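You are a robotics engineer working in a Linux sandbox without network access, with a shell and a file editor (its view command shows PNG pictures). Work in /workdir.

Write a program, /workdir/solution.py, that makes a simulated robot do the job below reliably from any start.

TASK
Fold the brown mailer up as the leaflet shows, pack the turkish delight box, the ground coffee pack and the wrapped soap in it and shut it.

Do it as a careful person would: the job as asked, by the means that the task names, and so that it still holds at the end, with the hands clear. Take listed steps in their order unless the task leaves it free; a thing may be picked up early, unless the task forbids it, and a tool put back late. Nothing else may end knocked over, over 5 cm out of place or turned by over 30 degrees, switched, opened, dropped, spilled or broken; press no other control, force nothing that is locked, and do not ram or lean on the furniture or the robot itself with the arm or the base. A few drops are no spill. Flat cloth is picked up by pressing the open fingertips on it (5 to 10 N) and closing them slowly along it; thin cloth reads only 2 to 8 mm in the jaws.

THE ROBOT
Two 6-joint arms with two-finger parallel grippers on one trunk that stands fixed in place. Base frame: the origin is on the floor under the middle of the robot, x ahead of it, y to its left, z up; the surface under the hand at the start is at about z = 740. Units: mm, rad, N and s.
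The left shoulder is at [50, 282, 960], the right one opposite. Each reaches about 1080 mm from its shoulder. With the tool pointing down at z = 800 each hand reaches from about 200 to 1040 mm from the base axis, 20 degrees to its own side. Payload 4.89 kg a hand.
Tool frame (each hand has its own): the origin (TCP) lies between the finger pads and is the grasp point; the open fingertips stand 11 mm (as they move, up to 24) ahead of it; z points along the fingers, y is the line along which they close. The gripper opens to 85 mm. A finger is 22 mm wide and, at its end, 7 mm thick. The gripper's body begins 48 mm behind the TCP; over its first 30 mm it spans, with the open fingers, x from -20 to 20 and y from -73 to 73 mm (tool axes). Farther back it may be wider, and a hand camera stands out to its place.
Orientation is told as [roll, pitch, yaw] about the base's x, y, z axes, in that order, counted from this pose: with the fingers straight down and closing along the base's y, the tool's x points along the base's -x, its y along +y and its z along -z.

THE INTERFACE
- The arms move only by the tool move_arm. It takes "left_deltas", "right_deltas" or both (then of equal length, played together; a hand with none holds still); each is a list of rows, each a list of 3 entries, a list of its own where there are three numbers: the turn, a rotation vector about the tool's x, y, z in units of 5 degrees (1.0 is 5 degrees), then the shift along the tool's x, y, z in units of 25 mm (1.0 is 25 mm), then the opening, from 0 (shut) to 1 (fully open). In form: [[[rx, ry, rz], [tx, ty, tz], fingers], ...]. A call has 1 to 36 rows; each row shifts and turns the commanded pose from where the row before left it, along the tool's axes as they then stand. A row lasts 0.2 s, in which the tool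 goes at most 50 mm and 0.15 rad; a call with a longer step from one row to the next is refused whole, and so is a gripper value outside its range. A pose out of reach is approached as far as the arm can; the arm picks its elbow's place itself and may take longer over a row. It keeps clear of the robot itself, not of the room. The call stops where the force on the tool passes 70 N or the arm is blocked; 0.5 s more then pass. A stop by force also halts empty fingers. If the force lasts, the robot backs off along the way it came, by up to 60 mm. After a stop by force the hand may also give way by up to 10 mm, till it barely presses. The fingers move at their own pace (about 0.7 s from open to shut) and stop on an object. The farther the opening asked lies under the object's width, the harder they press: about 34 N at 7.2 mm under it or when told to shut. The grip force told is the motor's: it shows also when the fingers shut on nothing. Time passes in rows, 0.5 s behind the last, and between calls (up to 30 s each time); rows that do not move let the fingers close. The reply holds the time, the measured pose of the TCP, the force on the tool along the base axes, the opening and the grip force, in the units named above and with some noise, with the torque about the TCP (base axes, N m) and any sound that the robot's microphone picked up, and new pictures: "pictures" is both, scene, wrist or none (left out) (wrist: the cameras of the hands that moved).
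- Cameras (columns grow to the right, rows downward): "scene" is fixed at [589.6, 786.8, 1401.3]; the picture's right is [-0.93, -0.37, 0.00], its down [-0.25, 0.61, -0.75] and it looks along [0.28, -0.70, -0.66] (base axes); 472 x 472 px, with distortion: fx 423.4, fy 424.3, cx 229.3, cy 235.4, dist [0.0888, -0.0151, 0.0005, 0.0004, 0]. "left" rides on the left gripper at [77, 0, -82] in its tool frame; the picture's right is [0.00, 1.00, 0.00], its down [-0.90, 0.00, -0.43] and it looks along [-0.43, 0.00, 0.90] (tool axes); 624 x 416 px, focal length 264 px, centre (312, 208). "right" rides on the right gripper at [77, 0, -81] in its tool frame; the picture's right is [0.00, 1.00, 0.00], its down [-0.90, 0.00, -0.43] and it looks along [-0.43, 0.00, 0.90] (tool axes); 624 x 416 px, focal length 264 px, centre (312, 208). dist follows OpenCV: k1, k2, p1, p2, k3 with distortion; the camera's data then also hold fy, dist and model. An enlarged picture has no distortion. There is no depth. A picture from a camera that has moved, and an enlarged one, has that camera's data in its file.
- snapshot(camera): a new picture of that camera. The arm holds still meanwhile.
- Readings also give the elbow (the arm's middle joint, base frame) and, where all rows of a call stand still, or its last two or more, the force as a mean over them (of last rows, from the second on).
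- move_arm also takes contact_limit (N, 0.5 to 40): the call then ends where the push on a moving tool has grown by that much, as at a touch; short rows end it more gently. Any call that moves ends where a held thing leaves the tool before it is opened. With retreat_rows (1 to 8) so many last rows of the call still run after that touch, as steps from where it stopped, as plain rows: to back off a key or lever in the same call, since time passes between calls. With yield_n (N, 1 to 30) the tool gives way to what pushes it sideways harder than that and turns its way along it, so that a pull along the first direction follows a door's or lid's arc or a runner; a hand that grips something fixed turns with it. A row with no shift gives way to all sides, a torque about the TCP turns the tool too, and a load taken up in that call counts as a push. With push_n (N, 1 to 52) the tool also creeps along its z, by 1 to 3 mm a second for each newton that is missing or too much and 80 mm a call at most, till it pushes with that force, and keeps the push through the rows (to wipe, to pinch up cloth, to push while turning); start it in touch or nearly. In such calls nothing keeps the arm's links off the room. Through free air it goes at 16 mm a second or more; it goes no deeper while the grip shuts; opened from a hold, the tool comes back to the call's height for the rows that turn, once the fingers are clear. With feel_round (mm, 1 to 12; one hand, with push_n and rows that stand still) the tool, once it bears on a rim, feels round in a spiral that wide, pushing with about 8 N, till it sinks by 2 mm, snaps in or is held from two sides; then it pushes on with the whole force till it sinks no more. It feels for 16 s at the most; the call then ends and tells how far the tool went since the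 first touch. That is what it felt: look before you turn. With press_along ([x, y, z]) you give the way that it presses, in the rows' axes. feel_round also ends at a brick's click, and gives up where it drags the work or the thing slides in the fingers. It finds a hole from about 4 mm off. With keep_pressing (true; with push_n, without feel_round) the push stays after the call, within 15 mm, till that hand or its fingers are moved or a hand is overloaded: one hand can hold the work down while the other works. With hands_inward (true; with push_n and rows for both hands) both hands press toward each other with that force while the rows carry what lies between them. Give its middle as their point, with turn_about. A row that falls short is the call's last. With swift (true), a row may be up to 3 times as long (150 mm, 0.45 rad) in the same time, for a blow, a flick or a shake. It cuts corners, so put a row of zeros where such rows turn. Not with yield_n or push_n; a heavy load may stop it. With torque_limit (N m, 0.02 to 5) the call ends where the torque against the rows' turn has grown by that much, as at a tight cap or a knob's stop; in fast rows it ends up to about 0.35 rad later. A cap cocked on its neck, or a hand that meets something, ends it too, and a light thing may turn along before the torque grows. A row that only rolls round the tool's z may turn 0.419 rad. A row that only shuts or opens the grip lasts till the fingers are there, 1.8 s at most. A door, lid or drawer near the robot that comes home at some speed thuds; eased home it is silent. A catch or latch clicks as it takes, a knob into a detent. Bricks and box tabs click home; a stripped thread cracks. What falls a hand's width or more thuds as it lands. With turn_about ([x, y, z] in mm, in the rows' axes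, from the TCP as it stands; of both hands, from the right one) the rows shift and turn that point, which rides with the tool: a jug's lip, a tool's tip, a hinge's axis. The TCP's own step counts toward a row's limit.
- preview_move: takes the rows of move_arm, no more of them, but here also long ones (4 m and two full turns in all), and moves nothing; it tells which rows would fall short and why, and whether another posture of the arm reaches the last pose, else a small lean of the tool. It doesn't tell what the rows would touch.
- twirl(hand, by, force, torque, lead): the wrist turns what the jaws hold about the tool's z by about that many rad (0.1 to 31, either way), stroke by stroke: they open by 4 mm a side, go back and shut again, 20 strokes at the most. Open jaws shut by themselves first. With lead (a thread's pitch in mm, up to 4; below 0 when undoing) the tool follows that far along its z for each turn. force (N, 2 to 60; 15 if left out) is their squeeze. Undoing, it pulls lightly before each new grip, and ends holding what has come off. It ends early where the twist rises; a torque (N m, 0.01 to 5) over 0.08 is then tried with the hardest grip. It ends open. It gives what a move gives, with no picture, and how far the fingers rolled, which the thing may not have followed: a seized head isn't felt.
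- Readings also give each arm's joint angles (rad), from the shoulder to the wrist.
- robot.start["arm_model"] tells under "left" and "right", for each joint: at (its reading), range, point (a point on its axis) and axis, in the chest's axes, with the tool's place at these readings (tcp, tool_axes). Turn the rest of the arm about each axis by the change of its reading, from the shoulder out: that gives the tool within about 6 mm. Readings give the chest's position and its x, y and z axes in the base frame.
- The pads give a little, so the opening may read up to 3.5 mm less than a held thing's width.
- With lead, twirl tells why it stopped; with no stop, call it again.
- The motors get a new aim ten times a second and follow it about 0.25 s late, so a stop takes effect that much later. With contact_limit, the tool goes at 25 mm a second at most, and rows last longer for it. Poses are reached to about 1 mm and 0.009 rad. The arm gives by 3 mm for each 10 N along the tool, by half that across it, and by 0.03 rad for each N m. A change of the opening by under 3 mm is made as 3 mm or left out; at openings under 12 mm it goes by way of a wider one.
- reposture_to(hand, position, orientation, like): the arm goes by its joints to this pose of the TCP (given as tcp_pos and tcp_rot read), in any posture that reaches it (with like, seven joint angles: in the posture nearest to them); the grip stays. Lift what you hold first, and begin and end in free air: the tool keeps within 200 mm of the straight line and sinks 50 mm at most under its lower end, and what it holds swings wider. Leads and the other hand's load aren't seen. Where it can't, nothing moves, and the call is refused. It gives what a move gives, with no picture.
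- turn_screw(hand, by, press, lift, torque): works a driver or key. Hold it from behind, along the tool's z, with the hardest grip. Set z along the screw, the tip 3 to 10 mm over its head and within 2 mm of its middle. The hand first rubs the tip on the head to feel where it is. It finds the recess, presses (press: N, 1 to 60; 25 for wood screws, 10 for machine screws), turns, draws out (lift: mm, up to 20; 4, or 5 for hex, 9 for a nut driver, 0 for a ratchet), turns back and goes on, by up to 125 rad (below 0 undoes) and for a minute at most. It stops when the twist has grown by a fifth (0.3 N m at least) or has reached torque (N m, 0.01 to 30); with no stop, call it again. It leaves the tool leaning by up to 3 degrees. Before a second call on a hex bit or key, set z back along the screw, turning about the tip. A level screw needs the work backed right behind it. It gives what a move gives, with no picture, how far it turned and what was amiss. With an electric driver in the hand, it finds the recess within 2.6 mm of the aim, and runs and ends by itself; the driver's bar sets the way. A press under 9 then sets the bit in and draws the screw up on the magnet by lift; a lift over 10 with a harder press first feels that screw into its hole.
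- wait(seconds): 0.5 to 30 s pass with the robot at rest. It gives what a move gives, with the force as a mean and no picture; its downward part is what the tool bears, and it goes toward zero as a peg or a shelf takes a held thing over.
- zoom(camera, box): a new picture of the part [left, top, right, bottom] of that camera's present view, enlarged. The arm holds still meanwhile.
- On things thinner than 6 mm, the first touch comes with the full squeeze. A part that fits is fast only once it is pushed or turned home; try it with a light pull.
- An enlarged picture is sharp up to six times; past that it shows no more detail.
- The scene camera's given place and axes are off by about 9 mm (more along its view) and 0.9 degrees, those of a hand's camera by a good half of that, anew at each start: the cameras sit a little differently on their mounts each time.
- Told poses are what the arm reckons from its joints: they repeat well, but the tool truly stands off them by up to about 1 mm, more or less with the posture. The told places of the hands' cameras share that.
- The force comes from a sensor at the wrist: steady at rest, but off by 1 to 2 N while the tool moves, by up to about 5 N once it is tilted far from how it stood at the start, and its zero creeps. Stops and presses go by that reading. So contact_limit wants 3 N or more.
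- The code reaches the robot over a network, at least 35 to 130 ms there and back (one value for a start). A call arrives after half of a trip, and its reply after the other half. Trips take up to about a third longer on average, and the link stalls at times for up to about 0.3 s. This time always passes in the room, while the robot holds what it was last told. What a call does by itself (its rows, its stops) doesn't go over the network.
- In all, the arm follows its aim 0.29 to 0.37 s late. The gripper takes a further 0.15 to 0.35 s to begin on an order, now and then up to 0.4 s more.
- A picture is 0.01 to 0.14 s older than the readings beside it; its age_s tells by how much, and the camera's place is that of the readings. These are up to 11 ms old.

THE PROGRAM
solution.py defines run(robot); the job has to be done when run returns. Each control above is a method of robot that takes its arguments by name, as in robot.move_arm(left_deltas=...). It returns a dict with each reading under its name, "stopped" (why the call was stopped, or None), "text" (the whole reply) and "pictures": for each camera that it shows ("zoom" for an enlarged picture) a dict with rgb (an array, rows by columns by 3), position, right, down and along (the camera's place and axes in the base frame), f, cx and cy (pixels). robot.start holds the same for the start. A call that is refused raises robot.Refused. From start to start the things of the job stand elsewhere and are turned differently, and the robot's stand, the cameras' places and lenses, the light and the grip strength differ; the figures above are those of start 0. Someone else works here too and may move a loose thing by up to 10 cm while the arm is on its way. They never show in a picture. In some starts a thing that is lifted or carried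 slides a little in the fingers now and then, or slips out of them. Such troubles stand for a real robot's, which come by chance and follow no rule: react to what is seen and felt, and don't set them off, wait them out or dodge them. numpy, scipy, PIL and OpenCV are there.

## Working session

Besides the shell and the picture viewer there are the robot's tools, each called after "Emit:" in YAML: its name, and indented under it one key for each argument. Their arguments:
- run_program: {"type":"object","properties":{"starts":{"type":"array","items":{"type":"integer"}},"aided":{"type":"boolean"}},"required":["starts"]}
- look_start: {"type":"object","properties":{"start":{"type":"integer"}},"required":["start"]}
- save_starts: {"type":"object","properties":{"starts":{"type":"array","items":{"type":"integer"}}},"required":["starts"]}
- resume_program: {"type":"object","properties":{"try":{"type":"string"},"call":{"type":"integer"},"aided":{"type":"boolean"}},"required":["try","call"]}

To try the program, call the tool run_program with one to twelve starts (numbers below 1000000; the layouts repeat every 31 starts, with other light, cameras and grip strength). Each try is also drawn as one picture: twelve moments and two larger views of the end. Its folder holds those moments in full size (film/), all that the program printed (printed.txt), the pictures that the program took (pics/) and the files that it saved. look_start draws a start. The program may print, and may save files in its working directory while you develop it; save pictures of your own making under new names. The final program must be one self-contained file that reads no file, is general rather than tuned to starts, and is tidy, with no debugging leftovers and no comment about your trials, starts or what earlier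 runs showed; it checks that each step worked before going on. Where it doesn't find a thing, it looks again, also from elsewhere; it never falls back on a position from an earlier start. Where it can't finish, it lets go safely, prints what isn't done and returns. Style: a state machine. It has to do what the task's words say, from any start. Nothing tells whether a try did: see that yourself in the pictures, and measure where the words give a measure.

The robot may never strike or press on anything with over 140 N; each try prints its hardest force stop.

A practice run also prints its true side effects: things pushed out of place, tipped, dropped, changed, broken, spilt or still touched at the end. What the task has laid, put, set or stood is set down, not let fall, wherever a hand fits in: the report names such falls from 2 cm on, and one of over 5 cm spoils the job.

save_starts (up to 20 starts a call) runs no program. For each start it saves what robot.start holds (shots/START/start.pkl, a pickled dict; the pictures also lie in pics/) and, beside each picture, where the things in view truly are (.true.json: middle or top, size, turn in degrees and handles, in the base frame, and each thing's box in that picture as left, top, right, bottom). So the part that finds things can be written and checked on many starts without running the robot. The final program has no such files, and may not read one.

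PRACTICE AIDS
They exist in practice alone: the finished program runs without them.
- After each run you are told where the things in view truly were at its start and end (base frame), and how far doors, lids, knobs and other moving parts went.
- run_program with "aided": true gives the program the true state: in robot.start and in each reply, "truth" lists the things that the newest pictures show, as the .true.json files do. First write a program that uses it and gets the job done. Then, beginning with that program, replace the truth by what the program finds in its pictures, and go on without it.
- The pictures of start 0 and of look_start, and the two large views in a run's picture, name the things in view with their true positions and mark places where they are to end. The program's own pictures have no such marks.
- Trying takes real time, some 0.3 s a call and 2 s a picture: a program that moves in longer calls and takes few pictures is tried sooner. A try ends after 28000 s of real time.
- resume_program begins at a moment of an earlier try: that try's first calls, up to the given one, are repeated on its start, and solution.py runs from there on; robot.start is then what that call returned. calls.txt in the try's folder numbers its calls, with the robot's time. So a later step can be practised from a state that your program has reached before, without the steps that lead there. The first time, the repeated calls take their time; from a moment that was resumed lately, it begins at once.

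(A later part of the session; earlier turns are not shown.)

```bash
cd /workdir && cat src/e_states.py
```

```text
# ---------------------------------------------------------------- the job

class State(Enum):
    SURVEY = "finding the mailer and the goods"
    RAISE_BACK = "creasing the back wall"
    STAND_BACK = "standing the back wall up"
    STAND_FRONT = "standing the front wall up"
    FOLD_EARS = "folding the ears in"
    ROLL_SIDES = "rolling the side walls over the ears"
    PACK = "packing the goods"
    CREASE_TUCK = "creasing the tuck flap"
    SHUT = "shutting the lid"
    DONE = "nothing"


class Job(Moves):
    """Each state does one step, checks it and names the next state. A step that fails is tried again."""

    TRIES = 5
    SEEN, SURE = 0.07, 0.11

    def __init__(self, robot):
        super().__init__(robot)
        self.robot = robot
        self.mounts = {side: np.zeros(6) for side in HAND}
        self.white = self.table = self.tray = None
        self.folds = {}
        self.locked, self.packed = [], []
        self.home = None
        self.failures = 0

    def run(self, state=State.SURVEY):
        while state is not State.DONE:
            try:
                state, self.failures = getattr(self, state.name.lower())(), 0
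            except (Trouble, self.robot.Refused) as trouble:
                self.failures += 1
                print(f"Trouble in {state.value}: {trouble}")
                self.withdraw()
                if self.failures == self.TRIES:
                    steps = list(State)
                    print("Not done:", "; ".join(step.value for step in steps[steps.index(state):-1]))
                    return
        print("The mailer is folded, packed and shut.")

    # ---- looking

    def view(self, side, frame=None, way=None):
        if way is not None:
            self.arms.settle(frame, {side: [way]})
        return View(self.robot.snapshot(camera=HAND[side])["pictures"][HAND[side]], self.mounts[side])

    def sight(self, view, doubts):
        """Searches where the mailer was, and all round if it does not show clearly there."""
        near = find_mailer(view, self.box, self.folds, doubts, 12, 5)
        if near.score > self.SURE:
            return near
        far = find_mailer(view, self.box, self.folds, doubts, 130, 40)
        return far if far.score > 1.15 * near.score else near

    def look(self, side, *doubts, spot=None):
        """Finds the mailer anew and measures the creases that are in doubt. Gives the view."""
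        spot = spot or lookout(side)
        for way in (spot, spot, spot.shifted(-40, 40 * side, 90), spot):
            view = self.view(side, self.box, way)
            sighting = self.sight(view, doubts)
            if sighting.score > self.SEEN:
                stayed = sighting.frame.near(self.box, 40, 15)
                self.box, self.folds = sighting.frame, sighting.folds
                if stayed:
                    return view
        raise Trouble("the mailer is not to be seen")

    def check(self, name, least):
        if self.folds[name] < least:
            raise Trouble(f"the {name} crease stands at only {self.folds[name]:.0f} degrees")

    def lies_in_box(self, good):
        def floor_at(point):
            return 3 if np.abs(self.box.local(point)[:2] / (60, 90)).max() < 1 else None
        views = (self.look(RIGHT, spot=spot) for spot in (lookout(RIGHT), lookout(RIGHT).shifted(25, 70, 0)))
        return any(find_good(view, self.white + TINT_IN_BOX, good, floor_at)[0] > self.SEEN for view in views)

    def floor_at(self, point):
        """The height of what a good lies on at this point, or None off the table and in the box."""
        x, y, _ = self.table.local(point)
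        if not 0 < x < 450 or np.abs(self.box.local(point)[:2] / (70, 105)).max() < 1 or abs(y - self.tray.y) > 400:
            return None
        return TRAY_FLOOR if np.abs(self.tray.local(point)[:2]).max() < TRAY_HALF else 0

    def good_in(self, view, good):
        score, frame = find_good(view, self.white, good, self.floor_at)
        return easiest(frame) if score > self.SURE else None

    def find_goods(self):
        """Where the goods lie that are not packed yet. The next of them has to show."""
        wanted, middle = GOODS[len(self.packed):], self.table.local(self.tray.origin)[1]
        for x, y, height in ((150, middle, 250), (150, middle - 120, 290), (150, middle + 120, 290), (70, middle, 340)):
            view = self.view(RIGHT, self.table, Way(vec(x, y, height), tool(0, -8), 85))
            lying = {good: self.good_in(view, good) for good in wanted}
            if lying[wanted[0]]:
                return {good: frame for good, frame in lying.items() if frame}
        raise Trouble(f"the {wanted[0].name} is not to be seen")

    # ---- places and holds

    def spot(self, depth, clearance, least):
        """A place so deep on the table and so far to the left of the tray."""
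        tray_edge = self.table.local(self.tray.origin)[1] + TRAY_HALF * (cos(self.tray.yaw) + abs(sin(self.tray.yaw)))
        return self.table.child(depth, max(tray_edge + clearance, least))

    def folding_spot(self):
        return self.spot(62, 245, 235)

    def packing_spot(self):
        return self.spot(66, 165, 130)

    def hold(self, side, name, grip, opening):
        """Takes the mailer by the front wall and sees that the grip sits right."""
        self.pinch(side, name, grip, opening)
        self.look(-side)
        if np.linalg.norm(self.here(side).tip - grip.tip) > 12:
            raise Trouble(f"the grip on the {name} is askew")

    def hold_blank(self):
        """Slides the flat front wall over the table's edge, where the right hand can take it."""
        if self.arms.holds(RIGHT, "blank"):
            return
        spot = self.folding_spot()
        self.arms.go(spot, {RIGHT: [parked(RIGHT).shifted(-60, -90, 30)]})
        for _ in range(7):
            self.look(LEFT)
            x, y, _ = spot.local(self.box.point(*FLAT_GRIP.tip)) - FLAT_GRIP.tip
            if -13 < x < 4 and -30 < y < 50 and -15 < self.box.yaw - spot.yaw < 28:
                self.go({RIGHT: [FLAT_READY]})
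                self.hold(RIGHT, "blank", FLAT_GRIP, 40)
                return self.slide(RIGHT, spot)
            self.drag(spot.child(-4, 0 if np.hypot(x, y) > 8 else 60))
        raise Trouble("the blank does not follow the fingers")

    def hold_box(self, side, spot):
        if not self.arms.holds(side, "front wall"):
            self.let_go(-side)
            self.look(side)
            self.hold(side, "front wall", wall_grip(side), 50)
        self.slide(side, spot)

    def place_box(self):
        if not self.box.near(self.packing_spot(), 12, 5):
            self.hold_box(RIGHT, self.packing_spot())
        self.let_go(RIGHT)
        self.park(LEFT)

    def hold_wing(self, side):
        if not self.arms.holds(side, "wing"):
            self.look(side, between("lid", -14, 30), between(("wing", side), -10, 60))
            self.go({side: [Way(vec(10, 190 * side, 215), tool(-45 * side, 0, 20 * side), 50)]})
            self.pinch(side, "wing", wing_grip(side, self.folds["wing", side], self.folds["lid"] + self.folds["back"] - 90), 80)

    def withdraw(self):
        """Sets down what is carried, lets go and takes both hands clear."""
        for step, side in ((self.put_back, RIGHT), (self.back_off, RIGHT), (self.back_off, LEFT), (self.park, RIGHT), (self.park, LEFT)):
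            try:
                if self.table:
                    step(side)
            except (Trouble, self.robot.Refused) as trouble:
                print("Trouble in withdrawing:", trouble)

    def put_back(self, side):
        home, self.home = self.home, None
        if home and side in self.arms.held:
            self.set_down(home, 115)

    def back_off(self, side):
        self.arms.held.pop(side, None)
        way = self.here(side)
        if way.tip[2] < 170:
            way = way.opened(min(85, self.arms.width(side) + 12 * (self.arms.width(side) > 1)), 3)
            self.go({side: [way, way.backed(80), way.backed(80).shifted(0, 30 * side, 70)]})
            self.arms.aim[side] = self.arms.measured(side)

    # ---- handling the goods

    def make_room(self, good):
        """Gives the good's frame. If the hand has no room beside it, it or its neighbour is first set on a free part of the tray."""
        for _ in range(3):
            lying = self.find_goods()
            neighbours = crowding(good, lying[good], lying)
            if self.box.local(lying[good].origin)[1] > -185:
                self.hold_box(RIGHT, self.folding_spot())
                self.let_go(RIGHT)
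            elif not neighbours:
                return lying[good]
            free = [grip for each in (good, *neighbours) for grip in grips(each, lying[each]) if not crowding(*grip, lying)]
            if not free:
                break
            moved, frame = free[0]
            others = [place for other, place in lying.items() if other.name != moved.name]
            spots = (self.tray.child(x, y) for x in (-55, 0, 55) for y in (-55, 0, 55))
            spot = max(spots, key=lambda place: min(map(place.distance, others), default=0))
            self.pick(moved, frame)
            self.set_down(self.home._replace(tip=vec(spot.x, spot.y, TRAY_FLOOR + 8)), 50)
            self.place_box()
        raise Trouble(f"the fingers have no room beside the {good.name}")

    def pick(self, good, expected):
        floor = self.floor_at(expected.origin) or 0
        ready = Way(vec(0, 0, floor + 8), tool(0, -15), min(85, good.span + 22))
        lying = self.good_in(self.view(RIGHT, expected, ready.opened(85).shifted(0, 0, 60)), good)
        if not lying or lying.distance(expected) > 15:
            raise Trouble(f"the {good.name} is no longer where it was")
        self.arms.go(lying, {RIGHT: [ready.shifted(0, 0, 26)]})
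        self.arms.go(lying, {RIGHT: [ready]}, step=5, contact_limit=6)
        grip = self.arms.where(RIGHT, lying).opened(good.span - 4)
        if grip.tip[2] > floor + 15:
            raise Trouble(f"the fingers met something on their way to the {good.name}")
        if (self.good_in(self.view(RIGHT), good) or lying).distance(lying) > 15:
            raise Trouble(f"the {good.name} does not lie between the fingers")
        self.arms.go(lying, {RIGHT: [grip._replace(rows=2), grip._replace(rows=2)]})
        self.arms.take(RIGHT, good.name, good.span - 2.8, good.span + 3)
        self.home = self.arms.where(RIGHT)
        self.arms.go(lying, {RIGHT: [grip.shifted(0, 0, 38)]})

    def set_down(self, place, height):
        """Carries the held good at this height to a place beside the mailer, and lowers it till it rests there."""
        over = [way.shifted(0, 0, height - way.tip[2]) for way in (self.arms.where(RIGHT), place)]
        self.arms.go(ROOM, {RIGHT: over + [place.shifted(0, 0, 35)]})
        self.arms.go(ROOM, {RIGHT: [place.shifted(0, 0, -3)]}, step=5, contact_limit=6)
        self.release()

    def lay(self, good):
        """Sets a good on the box's floor. It goes in tilted, so that the hand clears the walls."""
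        berth = BERTHS[good]
        grip = Way(vec(0, 0, 8), tool(0, -15), good.span - 4)
        corner = (abs(sin(berth.roll)) * good.span + abs(sin(berth.pitch)) * good.depth) / 2
        laid = grip.turned(rx(berth.roll) @ ry(berth.pitch), vec(0, 0, 0)).shifted(berth.x, berth.y, 3 + corner)
        self.go({RIGHT: [grip.shifted(-15, -245, 43)]})
        self.look(LEFT, spot=parked(LEFT))
        self.go({RIGHT: [grip.shifted(-15, -205, 95), laid.shifted(-12, -12 * np.sign(berth.y), 80)]})
        self.go({RIGHT: [laid.shifted(0, -3 * np.sign(berth.y), 30), laid.shifted(0, 0, 12), laid.shifted(0, 0, -2)]}, step=5, contact_limit=6)
        if self.here(RIGHT).tip[2] > laid.tip[2] + 34:
            raise Trouble(f"the {good.name} met something on its way into the mailer")
        self.release()

    def release(self):
        self.home = None
        del self.arms.held[RIGHT]
        free = self.here(RIGHT).opened(self.arms.width(RIGHT) + 7)
        self.go({RIGHT: [free._replace(rows=4), free._replace(rows=2), free.backed(30), free.backed(110)]})

    # ---- the states

    def survey(self):
        self.arms.go(ROOM, {RIGHT: [Way(vec(560, -300, 260), tool(), 85)]})
        for y, height in ((260, 280), (420, 340), (60, 340)):
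            view = self.view(LEFT, ROOM, Way(vec(630, y, height), tool(0, -5), 85))
            sighting = find_mailer(view, Frame(770, y, 0), {}, (), 170, 60)
            if sighting.score > self.SEEN:
                break
        else:
            raise Trouble("the mailer is not to be seen")
        blank = sighting.frame._replace(yaw=0)
        lefts = [self.view(LEFT, blank, lookout(LEFT).turned(rz(yaw), vec(45, 70, 0)).shifted(0, y, rise))
                 for yaw, y, rise in ((55, -60, -30), (0, -40, 0), (-60, -40, 50))]
        self.arms.go(blank, {LEFT: [parked(LEFT).shifted(-30, 40, 60)]})
        rights = [self.view(RIGHT, blank, way) for way in (Way(vec(-50, -130, 235), tool(0, -12, -20), 85), Way(vec(10, -150, 215), tool(55, -12, -18), 85))]
        left, frame, _ = calibrate(lefts, [], sighting.frame)
        right, self.box, score = calibrate(rights, lefts, frame)
        if score < self.SEEN:
            raise Trouble("the views of the blank do not agree")
        self.mounts = {LEFT: left, RIGHT: right}
        self.white = white_balance(rights[0], self.box)
        view.remount(left)
        table = find_table([view, *lefts], white_balance(view, self.box), self.box)
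        if not table:
            raise Trouble("the table's edge is not to be seen")
        for y in (-160, -300, -30):
            self.tray = find_tray(self.view(RIGHT, table, Way(vec(150, y, 250), tool(0, -8), 85)), self.white, table)
            if self.tray:
                self.table = table
                return State.RAISE_BACK
        raise Trouble("the tray is not to be seen")

    def raise_back(self):
        self.hold_blank()
        self.bend_back_wall()
        self.park(LEFT)
        self.folds["back"] = 30
        self.look(LEFT, between("back", 0, 60))
        self.check("back", 20)
        return State.STAND_BACK

    def stand_back(self):
        self.hold_blank()
        self.park(LEFT)
        self.push_back_wall()
        self.park(LEFT)
        self.folds.update({"back": 94, (EAR[BACK], LEFT): -37, (EAR[BACK], RIGHT): -37})
        self.look(LEFT, between("back", 40, 110))
        self.check("back", 85)
        return State.STAND_FRONT

    def stand_front(self):
        flat = self.folds.get("front", 0) < 25
        if flat:
            self.hold_blank()
        else:
            self.look(LEFT, between("front", 25, 110))
            self.go({RIGHT: [FLAT_READY]})
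        self.park(LEFT)
        self.hold_side_down()
        if flat:
            self.bend_front_wall()
            self.folds["front"] = 50
        self.push_front_wall()
        self.arms.unpress(LEFT)
        self.park(LEFT, RIGHT)
        self.folds.update({"front": 92, (EAR[FRONT], LEFT): -37, (EAR[FRONT], RIGHT): -37})
        self.look(LEFT, between("front", 30, 110), between("back", 80, 104))
        self.park(LEFT)
        self.check("front", 82)
        return State.FOLD_EARS

    def open_ears(self, side):
        return [end for end in EAR if self.folds[EAR[end], side] < 68]

    def fold_ears(self):
        side = LEFT if self.open_ears(LEFT) else RIGHT
        self.hold_box(-side, self.folding_spot())
        for end in self.open_ears(side):
            self.park(side)
            self.push_ear(side, end)
            self.folds[EAR[end], side] = 85
        ears = (between((name, side), -45, -21) + between((name, side), 21, 105) for name in EAR.values())
        self.look(side, between("back", 70, 100), *ears, spot=parked(side))
        if self.open_ears(side):
            raise Trouble(f"an ear on the {HAND[side]} stands out")
        return State.FOLD_EARS if self.open_ears(RIGHT) else State.ROLL_SIDES

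    def roll_sides(self):
        side = LEFT if self.locked else RIGHT
        if self.failures:
            self.look(side, side_shapes(side))
            self.park(side)
        self.hold_box(-side, self.folding_spot())
        self.right_back_wall(side)
        self.arms.heard = ""
        if self.folds.get(("top", side), 0) + self.folds.get(("inner", side), 0) < 50:
            self.curl_side(side)
        else:
            self.catch_side(side)
        self.lock_side(side)
        self.seat_side(side)
        self.folds.update({"back": 89, **{(name, side): 90 for name in ("outer", "top", "inner", *EAR.values())}})
        if "click" not in self.arms.heard:
            raise Trouble(f"the tabs on the {HAND[side]} did not click home")
        self.locked.append(side)
        return State.PACK if len(self.locked) == 2 else State.ROLL_SIDES

    def pack(self):
        good = GOODS[len(self.packed)]
        self.place_box()
        if not (self.failures and self.lies_in_box(good)):
            self.pick(good, self.make_room(good))
            self.lay(good)
            if not self.lies_in_box(good):
                raise Trouble(f"the {good.name} is not to be seen in the mailer")
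        self.packed.append(good)
        return State.CREASE_TUCK if len(self.packed) == len(GOODS) else State.PACK

    def crease_tuck(self):
        self.place_box()
        self.hold_wing(RIGHT)
        self.push_tuck()
        self.folds.update({"tuck": 60, "lid": 87 - self.folds["back"], ("wing", RIGHT): 8})
        self.look(LEFT, between("tuck", 0, 90), spot=lookout(LEFT).shifted(70, 20, 80))
        self.check("tuck", 45)
        return State.SHUT

    def shut(self):
        if self.folds["lid"] > 35:
            self.look(RIGHT, lid_shapes())
        if self.folds["lid"] < 35:
            self.hold_wing(RIGHT)
            self.hold_wing(LEFT)
            self.enter_wings({side: self.folds["wing", side] for side in HAND})
            self.folds.update({"lid": 45, ("wing", LEFT): 89, ("wing", RIGHT): 89})
            self.leave_wing(RIGHT)
            self.take_lid(43, 62)
            self.leave_wing(LEFT)
        elif self.folds["lid"] < 77:
            self.take_lid(self.folds["lid"], self.folds["tuck"])
        self.press_lid(tucked=self.folds["lid"] >= 77)
        self.park(LEFT, RIGHT)
        self.folds.update({"lid": 90, "tuck": 89})
        self.look(LEFT, lid_shapes())
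        self.park(LEFT)
        self.check("lid", 86)
        return State.DONE


def run(robot):
    Job(robot).run()
```

```bash
cd /workdir && cat src/c1_model.py src/c2_view.py src/c3_find.py
```

```text
# ---------------------------------------------------------------- the mailer's shape

Panel = namedtuple("Panel", "parent hinge axis outline")


def oblong(x0, x1, y0, y1):
    return [(x0, y0), (x1, y0), (x1, y1), (x0, y1)]


def mailer_panels():
    """The panels as they lie in the flat blank. Each folds up about the hinge to its parent."""
    tuck = [(243.5, 84), (288, 80), (297, 76), (300, 68)]
    ear = [(3, 0), (3, 56), (42, 56), (55, 36), (61, 0)]
    wing = [(126, 87.3), (128, 103), (135, 114), (150, 127), (176, 143), (216, 143), (238, 87.3)]
    panels = {
        "base": Panel(None, (0, 0), (0, 1, 0), oblong(-61.5, 61.5, -98.2, 98.2)),
        "front": Panel("base", (-61.5, 0), (0, 1, 0), oblong(-124.3, -61.5, -95, 95)),
        "back": Panel("base", (61.5, 0), (0, -1, 0), oblong(61.5, 124.6, -95, 95)),
        "lid": Panel("back", (124.6, 0), (0, -1, 0), oblong(124.6, 243.5, -87.3, 87.3)),
        "tuck": Panel("lid", (243.5, 0), (0, -1, 0), tuck + [(x, -y) for x, y in tuck[::-1]]),
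    }
    for side in HAND:
        for name, parent, hinge, outline in (
                ("front ear", "front", 95, [(-61.5 - height, 95 + depth) for height, depth in ear]),
                ("back ear", "back", 95, [(61.5 + height, 95 + depth) for height, depth in ear]),
                ("outer", "base", 98.2, oblong(-63.5, 63.5, 98.2, 161.4)),
                ("top", ("outer", side), 161.4, oblong(-59.5, 59.5, 161.4, 168)),
                ("inner", ("top", side), 168, [(-59.5, 168), (59.5, 168), (57, 228.5), (-57, 228.5)]),
                ("wing", "lid", 87.3, wing)):
            panels[name, side] = Panel(parent, (0, hinge * side), (side, 0, 0), [(x, y * side) for x, y in outline])
    return panels


PANELS = mailer_panels()


def along_outline(outline, spacing):
    """Points round a polygon at z = 0, and its direction at each."""
    corners = np.c_[np.array(outline, float), np.zeros(len(outline))]
    points, directions = [], []
    for start, end in zip(corners, np.roll(corners, -1, 0)):
        length = np.linalg.norm(end - start)
        count = int(round(length / spacing))
        points += [start + (end - start) * (step + 0.5) / count for step in range(count)]
        directions += [(end - start) / length] * count
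    return np.array(points), np.array(directions)


RIMS = {name: along_outline(panel.outline, 5) for name, panel in PANELS.items()}


def placed_panels(folds):
    """The turn and the shift of each panel in the mailer's frame, at these angles of the creases."""
    placed = {None: (np.eye(3), vec(0, 0, 1.5))}
    for name, panel in PANELS.items():
        turn, shift = placed[panel.parent]
        fold, hinge = about(panel.axis, folds.get(name, 0)), vec(*panel.hinge, 0)
        placed[name] = (turn @ fold, shift + turn @ (hinge - fold @ hinge))
    del placed[None]
    return placed


def hidden(points, eye, placed):
    """Which of the points lie behind a panel, seen from the eye."""
    covered = np.zeros(len(points), bool)
    for name, (turn, shift) in placed.items():
        far, near = (points - shift) @ turn, (eye - shift) @ turn
        behind = np.flatnonzero(far[:, 2] * np.sign(near[2]) < -2)
        crossing = near[:2] + (far[behind, :2] - near[:2]) * near[2] / (near[2] - far[behind, 2:])
        corners = np.array(PANELS[name].outline, float)
        sides = np.roll(corners, -1, 0) - corners
        leftward = sides[:, 0] * (crossing[:, 1:] - corners[:, 1]) - sides[:, 1] * (crossing[:, :1] - corners[:, 0])
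        covered[behind[(leftward > 0).all(1) | (leftward < 0).all(1)]] = True
    return covered


def mailer_edges(folds, eye):
    """Points on the edges and creases that can be seen from the eye, and their directions."""
    placed = placed_panels(folds)
    points, directions = [], []
    for name, (turn, shift) in placed.items():
        rim = RIMS[name][0] @ turn.T + shift
        facing = (eye - rim) @ turn[:, 2] / np.linalg.norm(eye - rim, axis=1)
        points.append(rim + 1.5 * facing[:, None] * turn[:, 2])
        directions.append(RIMS[name][1] @ turn.T)
    points, directions = np.vstack(points), np.vstack(directions)
    seen = ~hidden(points, eye, placed)
    return points[seen], directions[seen]


def between(name, least, most):
    """The ways in which a crease may stand."""
    return [{name: angle} for angle in range(least, most + 1, 2)]


def side_shapes(side):
    """The ways in which a side may stand: straight, curled but sprung open, or locked."""
    shapes = [(outer, 0, 0) for outer in range(0, 50, 4)] + [(outer, *curl) for outer in range(32, 91, 4) for curl in ((40, 60), (50, 85))]
    return [{(name, side): angle for name, angle in zip(("outer", "top", "inner"), shape)} for shape in shapes + [(90, 90, 90)]]


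def lid_shapes():
    """The ways in which a lid that has been brought forward may stand: ajar with the tuck flap out, or down with it in."""
    shapes = [(lid, tuck) for lid in range(16, 77, 4) for tuck in (50, 60, 70)] + [(lid, 89) for lid in range(78, 93, 2)]
    return [{"lid": lid, "tuck": tuck} for lid, tuck in shapes]


# ---------------------------------------------------------------- the goods

Good = namedtuple("Good", "name depth span height hue")
DELIGHT = Good("turkish delight box", 85, 52, 22, 38)
COFFEE = Good("ground coffee pack", 45, 70, 20, -27)
SOAP = Good("wrapped soap", 42, 60, 20, -124)
GOODS = (DELIGHT, COFFEE, SOAP)
CARD_COLOUR, TINT_IN_BOX = vec(0.11, -0.2), vec(0.12, -0.11)
TRAY_HALF, TRAY_FLOOR = 127, 4


def easiest(frame):
    """Of the two frames that a good has, the one to which the right wrist turns with ease."""
    return frame._replace(yaw=(frame.yaw + 50) % 180 - 50)


def grips(good, frame):
    """The ways in which the jaws can span a good, each told as a good and its frame."""
    crosswise = good._replace(depth=good.span, span=good.depth), easiest(frame.child(0, 0, 90))
    return [(good, frame)] + [crosswise] * (good.depth < 75)


def crowding(good, frame, lying):
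    """The other goods that lie where the fingers go down beside this one."""
    fingers = frame.points(np.array([(x, side * (good.span / 2 + y), 0) for x in (-18, 0, 18) for y in (2, 12, 22) for side in HAND]))
    return [other for other, place in lying.items() if other.name != good.name
            and (np.abs(place.local(fingers)[:, :2]) < (other.depth / 2, other.span / 2)).all(1).any()]


def good_edges(good, floor, eye):
    """Points on the printed border and on the outline of a good, seen from the eye, and their directions."""
    (rim, rim_directions), (border, border_directions) = (
        along_outline(oblong(inset - good.depth / 2, good.depth / 2 - inset, inset - good.span / 2, good.span / 2 - inset), spacing)
        for inset, spacing in ((0, 5), (3.3, 2.5)))
    rim[:, 2] = floor + good.height * (((eye - rim) * np.cross(rim_directions, (0, 0, 1))).sum(1) < 0)
    border[:, 2] = floor + good.height
    return np.vstack([rim, border]), np.vstack([rim_directions, border_directions])

# ---------------------------------------------------------------- pictures

class View:
    """A hand camera's picture, with a map of its edges for each of several directions."""

    DIRECTIONS = 12
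    FINE, MEDIUM, COARSE = (1.3, 5), (2.2, 7), (3.5, 11)

    def __init__(self, picture, mount=np.zeros(6)):
        self.picture, self.rgb = picture, picture["rgb"]
        self.remount(mount)
        light = cv2.GaussianBlur(np.log(self.rgb.astype(np.float32) + 10), (0, 0), 1.0)
        x, y, xx, xy, yy = (cv2.Sobel(light, cv2.CV_32F, *order, scale=scale) for order, scale in (
            ((1, 0), 1 / 8), ((0, 1), 1 / 8), ((2, 0), 1 / 2), ((1, 1), 1 / 2), ((0, 2), 1 / 2)))
        energy = []
        for angle in np.arange(self.DIRECTIONS) * 180 / self.DIRECTIONS:
            u, v = float(-sin(angle)), float(cos(angle))
            energy.append(((u * x + v * y) ** 2 + (u * u * xx + 2 * u * v * xy + v * v * yy) ** 2).mean(2))
        energy = np.array(energy)
        self.slopes = energy / (energy + 3 * np.roll(energy, self.DIRECTIONS // 2, 0) + 0.025 ** 2)
        self.maps = {}

    def remount(self, mount):
        """Corrects the told place by the camera's offset on its mount: a shift in mm and a turn in mrad."""
        told = np.array([self.picture[name] for name in ("right", "down", "along")], float)
        self.eye = vec(*self.picture["position"]) + mount[:3] @ told
        self.axes = cv2.Rodrigues(mount[3:] / 1000)[0] @ told

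    def project(self, points):
        seen = (points - self.eye) @ self.axes.T
        scale = self.picture["f"] / np.maximum(seen[..., 2], 1)
        return self.picture["cx"] + scale * seen[..., 0], self.picture["cy"] + scale * seen[..., 1]

    def ground(self, column, row, height):
        """The point at this height over the table that a pixel shows."""
        ray = vec(column - self.picture["cx"], row - self.picture["cy"], self.picture["f"]) @ self.axes
        return self.eye + ray * (TABLE + height - self.eye[2]) / min(ray[2], -1e-3)

    def sample(self, image, points):
        column, row = self.project(points)
        return ndimage.map_coordinates(image, [row, column], order=1, cval=np.nan)

    def colours(self):
        """The logarithms of red and of blue over green."""
        light = np.log(cv2.GaussianBlur(self.rgb.astype(np.float32), (0, 0), 1.5) + 3)
        return light[..., ::2] - light[..., 1:2]

    def evidence(self, points, directions, blur=FINE):
        """How well the picture shows an edge of that direction at each point; about 0 where there is none."""
        if blur not in self.maps:
            maps = [cv2.GaussianBlur(slope, (0, 0), blur[0]) - cv2.GaussianBlur(slope, (0, 0), blur[1]) for slope in self.slopes]
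            self.maps[blur] = np.array(maps + maps[:1])
        column, row = self.project(points)
        next_column, next_row = self.project(points + directions)
        angle = np.arctan2(next_row - row, next_column - column) % np.pi * self.DIRECTIONS / np.pi
        return ndimage.map_coordinates(self.maps[blur], [angle, row, column], order=int(points.ndim == 2))

# ---------------------------------------------------------------- finding things

Sighting = namedtuple("Sighting", "frame folds score")


def climb(score, start, scale):
    """The values near the start at which the score is highest."""
    start, scale = vec(*start), vec(*scale)
    options = dict(xtol=0.03, ftol=1e-4)
    return start + scale * minimize(lambda step: -score(start + scale * step), np.zeros(len(start)), method="Powell", options=options).x


def shown(view, edges, frame, blur=View.FINE):
    points, directions = edges
    return view.evidence(frame.points(points), directions @ rz(frame.yaw).T, blur)


def best_frame(view, edges_from, guess, reach, turn, step):
    """Searches round the guess for the frame in which the edges fit the picture best, and tells how well."""
    edges = edges_from(guess.local(view.eye))
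    points, directions = (part[::len(part) // 300 + 1] for part in edges)
    shifts = np.arange(-(reach // step), reach // step + 1) * step
    yaw_step = np.degrees(step / np.percentile(np.linalg.norm(points[:, :2], axis=1), 75))
    yaws = guess.yaw + np.arange(-(turn // yaw_step), turn // yaw_step + 1) * yaw_step
    origins = guess.origin + np.array([[(x, y, 0) for y in shifts] for x in shifts])
    scores = np.array([view.evidence(origins[:, :, None] + points @ rz(yaw).T, directions @ rz(yaw).T, View.COARSE).sum(2) for yaw in yaws])
    peaks = np.argwhere(scores == ndimage.maximum_filter(scores, 3))
    found = []
    for yaw, x, y in sorted(peaks, key=lambda peak: -scores[tuple(peak)])[:5]:
        frame = Frame(*origins[x, y, :2], yaws[yaw])
        edges = edges_from(frame.local(view.eye))
        for blur in (View.MEDIUM, View.FINE):
            frame = Frame(*climb(lambda values: shown(view, edges, Frame(*values), blur).sum(), frame, (1, 1, yaw_step / step)))
        found.append((shown(view, edges, frame).mean(), frame))
    return max(found)


def find_mailer(view, guess, folds, doubts, reach, turn):
    """The mailer's frame and the angles of its creases. Each doubt lists the ways in which some of them may stand."""
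    def fit(frame, angles, blur):
        return shown(view, mailer_edges({**folds, **angles}, frame.local(view.eye)), frame, blur)
    frame = best_frame(view, lambda eye: mailer_edges(folds, eye), guess, reach, turn, 6)[1]
    angles = {}
    for options in doubts:
        angles.update(max(options, key=lambda option: fit(frame, {**angles, **option}, View.MEDIUM).sum()))
    values = climb(lambda trial: fit(Frame(*trial[:3]), dict(zip(angles, trial[3:])), View.FINE).sum(),
                   (*frame, *angles.values()), (1, 1, 0.4, *np.ones(len(angles))))
    frame, angles = Frame(*values[:3]), dict(zip(angles, values[3:]))
    return Sighting(frame, {**folds, **angles}, fit(frame, angles, View.FINE).mean())


def calibrate(views, settled, frame):
    """Finds how a camera sits on its mount from its views of the flat blank, helped by views of a known camera."""
    edges = {view: mailer_edges({}, frame.local(view.eye)) for view in views + settled}
    spread = vec(5, 5, 5, 8, 8, 8)

    def score(values, blur):
        for view in views:
            view.remount(values[3:])
        return sum(shown(view, edges[view], Frame(*values[:3]), blur).sum() for view in edges) - np.sum((values[3:] / spread) ** 2) / 4
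    values = vec(*frame, *np.zeros(6))
    for blur in (View.COARSE, View.MEDIUM, View.FINE):
        values = climb(lambda trial: score(trial, blur), values, (1, 1, 0.3, 1, 1, 1, 3, 3, 3))
    score(values, View.FINE)
    frame = Frame(*values[:3])
    return values[3:], frame, min(shown(view, edges[view], frame).mean() for view in edges)


def white_balance(view, blank):
    """The colour that a white thing has in this camera, told from the colour of the blank's base."""
    spots = blank.points(np.array([(x, y, 3) for x in range(-45, 46, 10) for y in range(-80, 81, 10)]))
    return vec(*(np.nanmedian(view.sample(colour, spots)) for colour in np.moveaxis(view.colours(), 2, 0))) - CARD_COLOUR


def find_table(views, white, blank):
    """A frame on the table's front edge, where the grey floor gives way to wood."""
    along = np.array([(0, y, 0) for y in np.arange(-450, 451, 6.0) + blank.y])
    woods = [(view, np.clip((view.colours() - white) @ (5, -5), -0.5, 0.5)) for view in views]

    def contrast(values, gap):
        line = Frame(values[0], 0, values[1])
        return sum(np.nansum(view.sample(wood, line.points(along + vec(gap, 0, 0))) - view.sample(wood, line.points(along - vec(gap, 0, 0))))
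                   for view, wood in woods)
    lines = ((x, yaw) for x in np.arange(blank.x - 330, blank.x, 5) for yaw in np.arange(-9, 10, 1.5))
    line = max(lines, key=lambda values: contrast(values, 7) + contrast(values, 20))
    for gap in (4, 1.5):
        line = climb(lambda values: contrast(values, gap), line, (1, 0.2))
    return Frame(line[0], 0, line[1]) if contrast(line, 7) > 50 else None


def find_good(view, white, good, floor_at):
    """How well the good shows, and its frame, whose y lies along its span: a patch of its colour with the edges of its shape."""
    colour = (view.colours() - white) @ (1, 1j) / np.exp(1j * np.radians(good.hue))
    like = ((np.abs(np.angle(colour, deg=True)) < 20) & (np.abs(colour) > 0.12)).astype(np.float32)
    count, _, stats, middles = cv2.connectedComponentsWithStats((cv2.blur(like, (7, 7)) > 0.5).astype(np.uint8))
    face = np.array([(x * good.depth, y * good.span, good.height) for x in np.linspace(-0.4, 0.4, 7) for y in np.linspace(-0.4, 0.4, 7)])
    around = along_outline(oblong(-good.depth / 2 - 16, good.depth / 2 + 16, -good.span / 2 - 16, good.span / 2 + 16), 5)[0] + vec(0, 0, 10)
    found = []
    for patch in range(1, count):
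        middle = view.ground(*middles[patch], good.height)
        floor = floor_at(middle)
        area = stats[patch, cv2.CC_STAT_AREA] * (np.linalg.norm(middle - view.eye) / view.picture["f"]) ** 2
        if floor is not None and 0.2 < area / (good.depth * good.span) < 4:
            score, frame = best_frame(view, lambda eye: good_edges(good, floor, eye), Frame(*middle[:2], 20), 18, 90, 3)
            filled, spilt = (np.nan_to_num(view.sample(like, frame.points(spots + vec(0, 0, floor)))).mean() for spots in (face, around))
            found.append((score * (filled - spilt), frame))
    return max(found, default=(0, None))


def find_tray(view, white, table):
    """The tray's frame: a bright, colourless square on the table."""
    cells = np.array([[(x, y, 10) for y in np.arange(-600, 400, 4.0)] for x in np.arange(4, 440, 4.0)])
    tint = view.sample(np.linalg.norm(view.colours() - white, axis=2), table.points(cells))
    light = view.sample(view.rgb.mean(2), table.points(cells))
    pale = ndimage.binary_opening((tint < 0.075) & (light > 0.7 * np.nanpercentile(light, 90)), iterations=2)
    patches, count = ndimage.label(pale)
    for patch in range(1, count + 1):
        middle, size, yaw = cv2.minAreaRect(cells[patches == patch][:, :2].astype(np.float32))
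        if np.abs(vec(*size) - 2 * TRAY_HALF).max() < 30:
            return table.child(*middle, (yaw + 45) % 90 - 45)
    return None
```

```bash
cd /workdir && cat dev/kin.py dev/r_all.py dev/mk.sh dev/res.sh dev/f.sh dev/v.py; ls dev runs; cat dev/harness.py
```

```text
"""IK by continuation on the told arm model."""
import pickle,numpy as np,cv2
from scipy.spatial.transform import Rotation as Ro
M=pickle.load(open('/workdir/shots/0/start.pkl','rb'))['arm_model']; J=[0,1,3,4,5,6]
class Arm:
    def __init__(s,h):
        m=M[h]; s.q0=np.array(m['at'])[J]; s.P=np.array(m['point'])[J]+(0,0,960); s.A=np.array(m['axis'])[J]; s.A/=np.linalg.norm(s.A,axis=1)[:,None]
        s.rng=np.array(m['range'])[J]; s.tcp=np.array(m['tcp'])+(0,0,960); s.R=np.array(m['tool_axes']).T; s.q=s.q0.copy()
    def fk(s,q):
        R=np.eye(3); t=np.zeros(3); P=[];A=[]
        for p,a,d in zip(s.P,s.A,q-s.q0):
            P.append(R@p+t); A.append(R@a); r=cv2.Rodrigues(a*d)[0]; t=t+R@(p-r@p); R=R@r
        return R@s.tcp+t,R@s.R,np.array(P),np.array(A)
    def to(s,p,R):
        for _ in range(60):
            x,X,P,A=s.fk(s.q); e=np.r_[(p-x)/300,cv2.Rodrigues(R@X.T)[0].ravel()]
            if np.abs(e).max()<2e-3: break
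            Jm=np.vstack([np.cross(A,x-P).T/300,A.T]); d=Jm.T@np.linalg.solve(Jm@Jm.T+1e-3*np.eye(6),e); s.q=s.q+d*min(1,0.2/np.abs(d).max())
        s.pts=P; return np.abs(e).max()
    def margins(s): return np.degrees(np.minimum(s.q-s.rng[:,0],s.rng[:,1]-s.q))
def run(robot):
    job, spy = instrument(robot, override=False)
    job.TRIES = 3
    job.run()
    if spy.aided: log(spy.peek())
#!/bin/bash
# usage: mk.sh [run_file]  -> solution.py (clean without a run file)
cd /workdir; if [ -z "$1" ]; then cat src/*.py > solution.py; else cat src/*.py dev/aid.py $1 > solution.py; fi; python3 -m py_compile solution.py && echo built
#!/bin/bash
# usage: res.sh RUN CALL [python lines run instead of job.run(state)]
cd /workdir; python3 - "$@" <<'P'
import sys
run,call=sys.argv[1:3]; body=sys.argv[3] if len(sys.argv)>3 else 'job.run(state)'
line=[l for l in open(f'runs/{run}/states.txt') if l.startswith(f'({call},')][0].strip()
import re,pickle
exec(open('dev/v.py').read())
w=[d['white'] for d in pickle.load(open(f'runs/{run}/data.pkl','rb')) if d['kind']=='view'][-1]
line=re.sub(r"'white': array\(.*?\)",f"'white': array({w.tolist()})",line)
open('/tmp/r_res.py','w').write(f"def run(robot):\n    job, spy, state = resumed(robot, {line!r})\n    job.TRIES = 2\n"+''.join('    '+l+'\n' for l in body.split('\n'))+"    if spy.aided: log(spy.peek())\n")
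P
dev/mk.sh /tmp/r_res.py
#!/bin/bash
cd /workdir/dev; OMP_NUM_THREADS=1 python3 s.py "$@" 2>&1 | sed 's/[lr].pad[ab]\/\(FW\|.LW\):3[0-9]//g; s/  */ /g; s/ tilt0//' | grep -v '| *$' | cut -c1-260
import sys,pickle,json,glob,time,numpy as np,cv2
np.set_printoptions(precision=1,suppress=True,linewidth=200)
for p in ['/workdir/src/a_geom.py','/workdir/src/b_arms.py']+sorted(glob.glob('/workdir/src/c*.py')): exec(compile(open(p).read(),p,'exec'),globals())
def truth(S):
    T={}
    for cam in ('scene','left','right'):
        for t in json.load(open(f'/workdir/shots/{S}/pics/000_{cam}.true.json'))['things']: T[t['name'].replace('brown mailer ','')]=t
    return T
def true_frame(T):
    t=T['brown mailer']; th=t['yaw']+90
    P=[(vec(*T[k]['centre'][:2]),vec(*l)) for k,l in (('left inner wall',(0,198.75)),('right inner wall',(0,-198.75)),('left outer wall',(0,129.8)),('right outer wall',(0,-129.8)),('left wall top',(0,164.7)),('right wall top',(0,-164.7)),('front wall',(-93,0)),('back wall',(93,0)),('lid',(184,0))) if k in T and abs(T[k]['now'])<1]
    if len(P)>3:
        a=np.array([p[0] for p in P]); b=np.array([p[1] for p in P]); A=a-a.mean(0); B=b-b.mean(0)
        th=np.degrees(np.arctan2((B[:,0]*A[:,1]-B[:,1]*A[:,0]).sum(),(A*B).sum())); c=a.mean(0)-rz(th)[:2,:2]@b.mean(0); return Frame(c[0],c[1],th)
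    return Frame(*t['centre'][:2],th)
def start(S): return pickle.load(open(f'/workdir/shots/{S}/start.pkl','rb'))
def loadpic(fn):
    d=json.load(open(fn[:-4]+'.json')); d=d.get('camera',d) if isinstance(d.get('camera'),dict) else d; d['rgb']=cv2.imread(fn)[...,::-1].copy(); return d
def draw(view,pts,k=2,text='',col=(255,255,0),im=None):
    if im is None: im=cv2.resize(view.rgb[...,::-1],None,fx=k,fy=k,interpolation=cv2.INTER_CUBIC)
    u,v=view.project(pts)
    for a,b in zip(u,v):
        if abs(a)<5000 and abs(b)<5000: cv2.circle(im,(int(((a+.5)*k-.5)*16),int(((b+.5)*k-.5)*16)),14,col,-1,cv2.LINE_AA,4)
    if text: cv2.putText(im,text,(4,18),0,0.55,(255,0,255),2)
    return im
def tile(ims,cols,fn='/workdir/m.png'):
    ims=list(ims)+[ims[0]*0]*(-len(ims)%cols); cv2.imwrite(fn,np.vstack([np.hstack(ims[i:i+cols]) for i in range(0,len(ims),cols)]))
def rundata(run):
    D=pickle.load(open(f'/workdir/runs/{run}/data.pkl','rb')); V={d['n']:d for d in D if d['kind']=='view'}
    F=sorted(f for f in glob.glob(f'/workdir/runs/{run}/pics/*t.png') if '/000_' not in f)
    for d,f in zip(V.values(),F[-len(V):] if len(F)<len(V) else F): d['fn']=f
    return D,V
def getview(run,d,mount=None):
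    fn=d['fn']
    return View({**d['camera'],'rgb':cv2.imread(fn)[...,::-1].copy()},d['mount'] if mount is None else mount)
def mounts(V): return {s:[d['mount'] for d in V.values() if d['side']==s][-1] for s in HAND}
TNAME = {'front': 'front wall', 'back': 'back wall', 'lid': 'lid', 'tuck': 'tuck flap', **{(a, s): f'{HAND[s]} {b}' for s in HAND for a, b in
         {'front ear': 'front ear', 'back ear': 'back ear', 'outer': 'outer wall', 'top': 'wall top', 'inner': 'inner wall', 'wing': 'lid wing'}.items()}}
def truefolds(d): return {k:(d['truth'][n]['now'] if n in d['fresh'] or k not in d['folds'] else d['folds'][k]) for k,n in TNAME.items() if n in d['truth']}
dev:
aid.py
d_job_old.py
ed.py
f.sh
goods.py
harness.py
kin.py
lg.sh
lib0.py
lib1.py
locks.sh
mk.sh
mont.py
r15.py
r16.py
r17.py
r18.py
r19.py
r20.py
r_all.py
rep.py
res.sh
s.py
s1.py
t0.py
t1.py
t2.py
top.py
v.py

runs:
003_start0
004_start0
005_start0
006_start0
007_start0
008_start0
009_start0
010_start0
011_start0
012_start0
013_start0
014_start0
015_start0
016_start0
017_start0
017_start2
018_start2
019_start2
020_start2
021_start1
021_start10
021_start15
021_start2
021_start20
021_start3
021_start4
021_start6
022_start4
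023_start1
023_start10
023_start15
023_start2
023_start4
023_start5
023_start6
023_start7
023_start8
023_start9
024_start11
024_start12
024_start13
024_start14
024_start15
024_start16
024_start17
024_start18
024_start7
024_start8
025_start12
025_start16
025_start17
025_start18
025_start19
025_start21
025_start22
025_start23
"""Runs the program's states in the replica, with the truth (plus noise) in place of vision."""
import sys,time,pickle,os,glob; sys.path.insert(0,'/workdir/dev')
import rep, numpy as np
np.set_printoptions(precision=1,suppress=True,linewidth=200)
def load():
    G={}
    for p in sorted(glob.glob('/workdir/src/*.py')): exec(compile(open(p).read(),os.path.basename(p)[:-3],'exec'),G)
    return G
def moved(dx,dy,turn=0):
    c,s=np.cos(np.radians(turn)),np.sin(np.radians(turn))
    return {k:((770+dx+c*(p[0]-770)-s*(p[1]+165),-165+dy+s*(p[0]-770)+c*(p[1]+165),p[2]),y+turn,z,col) for k,(p,y,z,col) in rep.GOODS.items()}
LAY={'nom':dict(c=(751,225),th=36,edge=575,tray=(770,-165)),'far':dict(c=(802,314),th=-7,edge=675,tray=(870,-65),goods=moved(100,100)),
     'rot':dict(c=(760,156),th=29,edge=625,tray=(782,-224),goods=moved(12,-59,90))}
CODE={'FW':'front','BW':'back','LID':'lid','TF':'tuck',**{s+a:(b,n) for s,n in(('L',1),('R',-1)) for a,b in dict(FE='front ear',BE='back ear',OW='outer',WT='top',IW='inner',LW='wing').items()}}
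KEEP=('box','folds','locked','packed','home','table','tray')
def make(lay='nom',load_from=None,noise=0,seed=0,verbose=True,**kw):
    G=load(); r=rep.Robot(**{**LAY[lay],**kw},seed=seed); F=G['Frame']; rng=np.random.default_rng(seed)
    if load_from: r.load(f'/tmp/st_{lay}_{load_from}.pkl')
    j=G['Job'](r); A=j.arms
    for sd,h in G['HAND'].items(): A.aim[sd]=A.measured(sd,r.g[h])
    def frame():
        p,R=r.boxpose(); e=rng.normal(0,1,3)*noise
        return F(p[0]+e[0],p[1]+e[1],np.degrees(np.arctan2(R[1,0],R[0,0]))+0.4*e[2])
    def view(side,fr=None,way=None):
        if way is not None: A.go(fr,{side:[way,way]})
    def find_mailer(view,guess,folds,doubts,*a):
        unsure=[k for o in doubts for k in o[0]]; an={CODE[k]:v for k,v in r.angles().items()}; return G['Sighting'](frame(),{**folds,**{k:an[k] for k in unsure}},1)
    def find_good(view,white,g,floor_at):
        n=[k for k in r.goods if k in g.name][0]; a=r.m.joint(n).qposadr[0]; q=r.d.qpos[a:a+7]; yaw=np.degrees(2*np.arctan2(q[6],q[3]))+(0 if n=='delight' else 90)+90*(g not in G['GOODS'])
        er=rng.normal(0,1,3)*noise; f=F(q[0]*1000+er[0],q[1]*1000+er[1],yaw+er[2])
        return (1,f) if floor_at(f.origin) is not None else (0,None)
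    j.view=view; j.white=0
    ago=A.go
    def clicky(*a,**k):
        try: return ago(*a,**k)
        finally:
            an=r.angles()
            if sys._getframe(2).f_code.co_name in('go','seat_side') and any(an[s+'WT']>78 and an[s+'WT']+an[s+'IW']>175 and sd not in j.locked for s,sd in(('L',1),('R',-1))): A.heard+='click'
    A.go=clicky
    G.update(find_mailer=find_mailer,find_good=find_good,calibrate=lambda *a:(np.zeros(6),frame(),1),white_balance=lambda *a:0,find_table=lambda *a:F(r.edge,0,0),find_tray=lambda *a:F(*LAY[lay]['tray'],0))
    def goods():
        p,R=r.boxpose(); out=[]
        for n in r.goods:
            a=r.m.joint(n).qposadr[0]; q=r.d.qpos[a:a+7]; out.append(f"{n}{R.T@(q[:3]*1000-p)} {np.degrees(2*np.arctan2(q[6],q[3])):.0f}")
        print(*out)
    j.goods=goods
    def save(name):
        r.save(f'/tmp/st_{lay}_{name}.pkl')
        open(f'/tmp/st_{lay}_{name}.txt','w').write(repr({**{k:getattr(j,k) for k in KEEP},'held':A.held}))
    j.save=save
    if load_from:
        D=eval(open(f'/tmp/st_{lay}_{load_from}.txt').read(),{**G,'array':np.array}); A.held=D.pop('held'); j.__dict__.update(D)
    go=A.go
    def go2(*a,**k):
        try: return go(*a,**k)
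        finally:
            fr=sys._getframe(1)
            while fr.f_code.co_name in('go','go2','view','settle'): fr=fr.f_back
            rp=r.report()
            if verbose==2 or (verbose and rp): print(f'{r.d.time:5.1f} {fr.f_code.co_name}:{fr.f_lineno} {r.state() if verbose==2 else ""} | {rp}')
    A.go=go2
    return G,r,j
```

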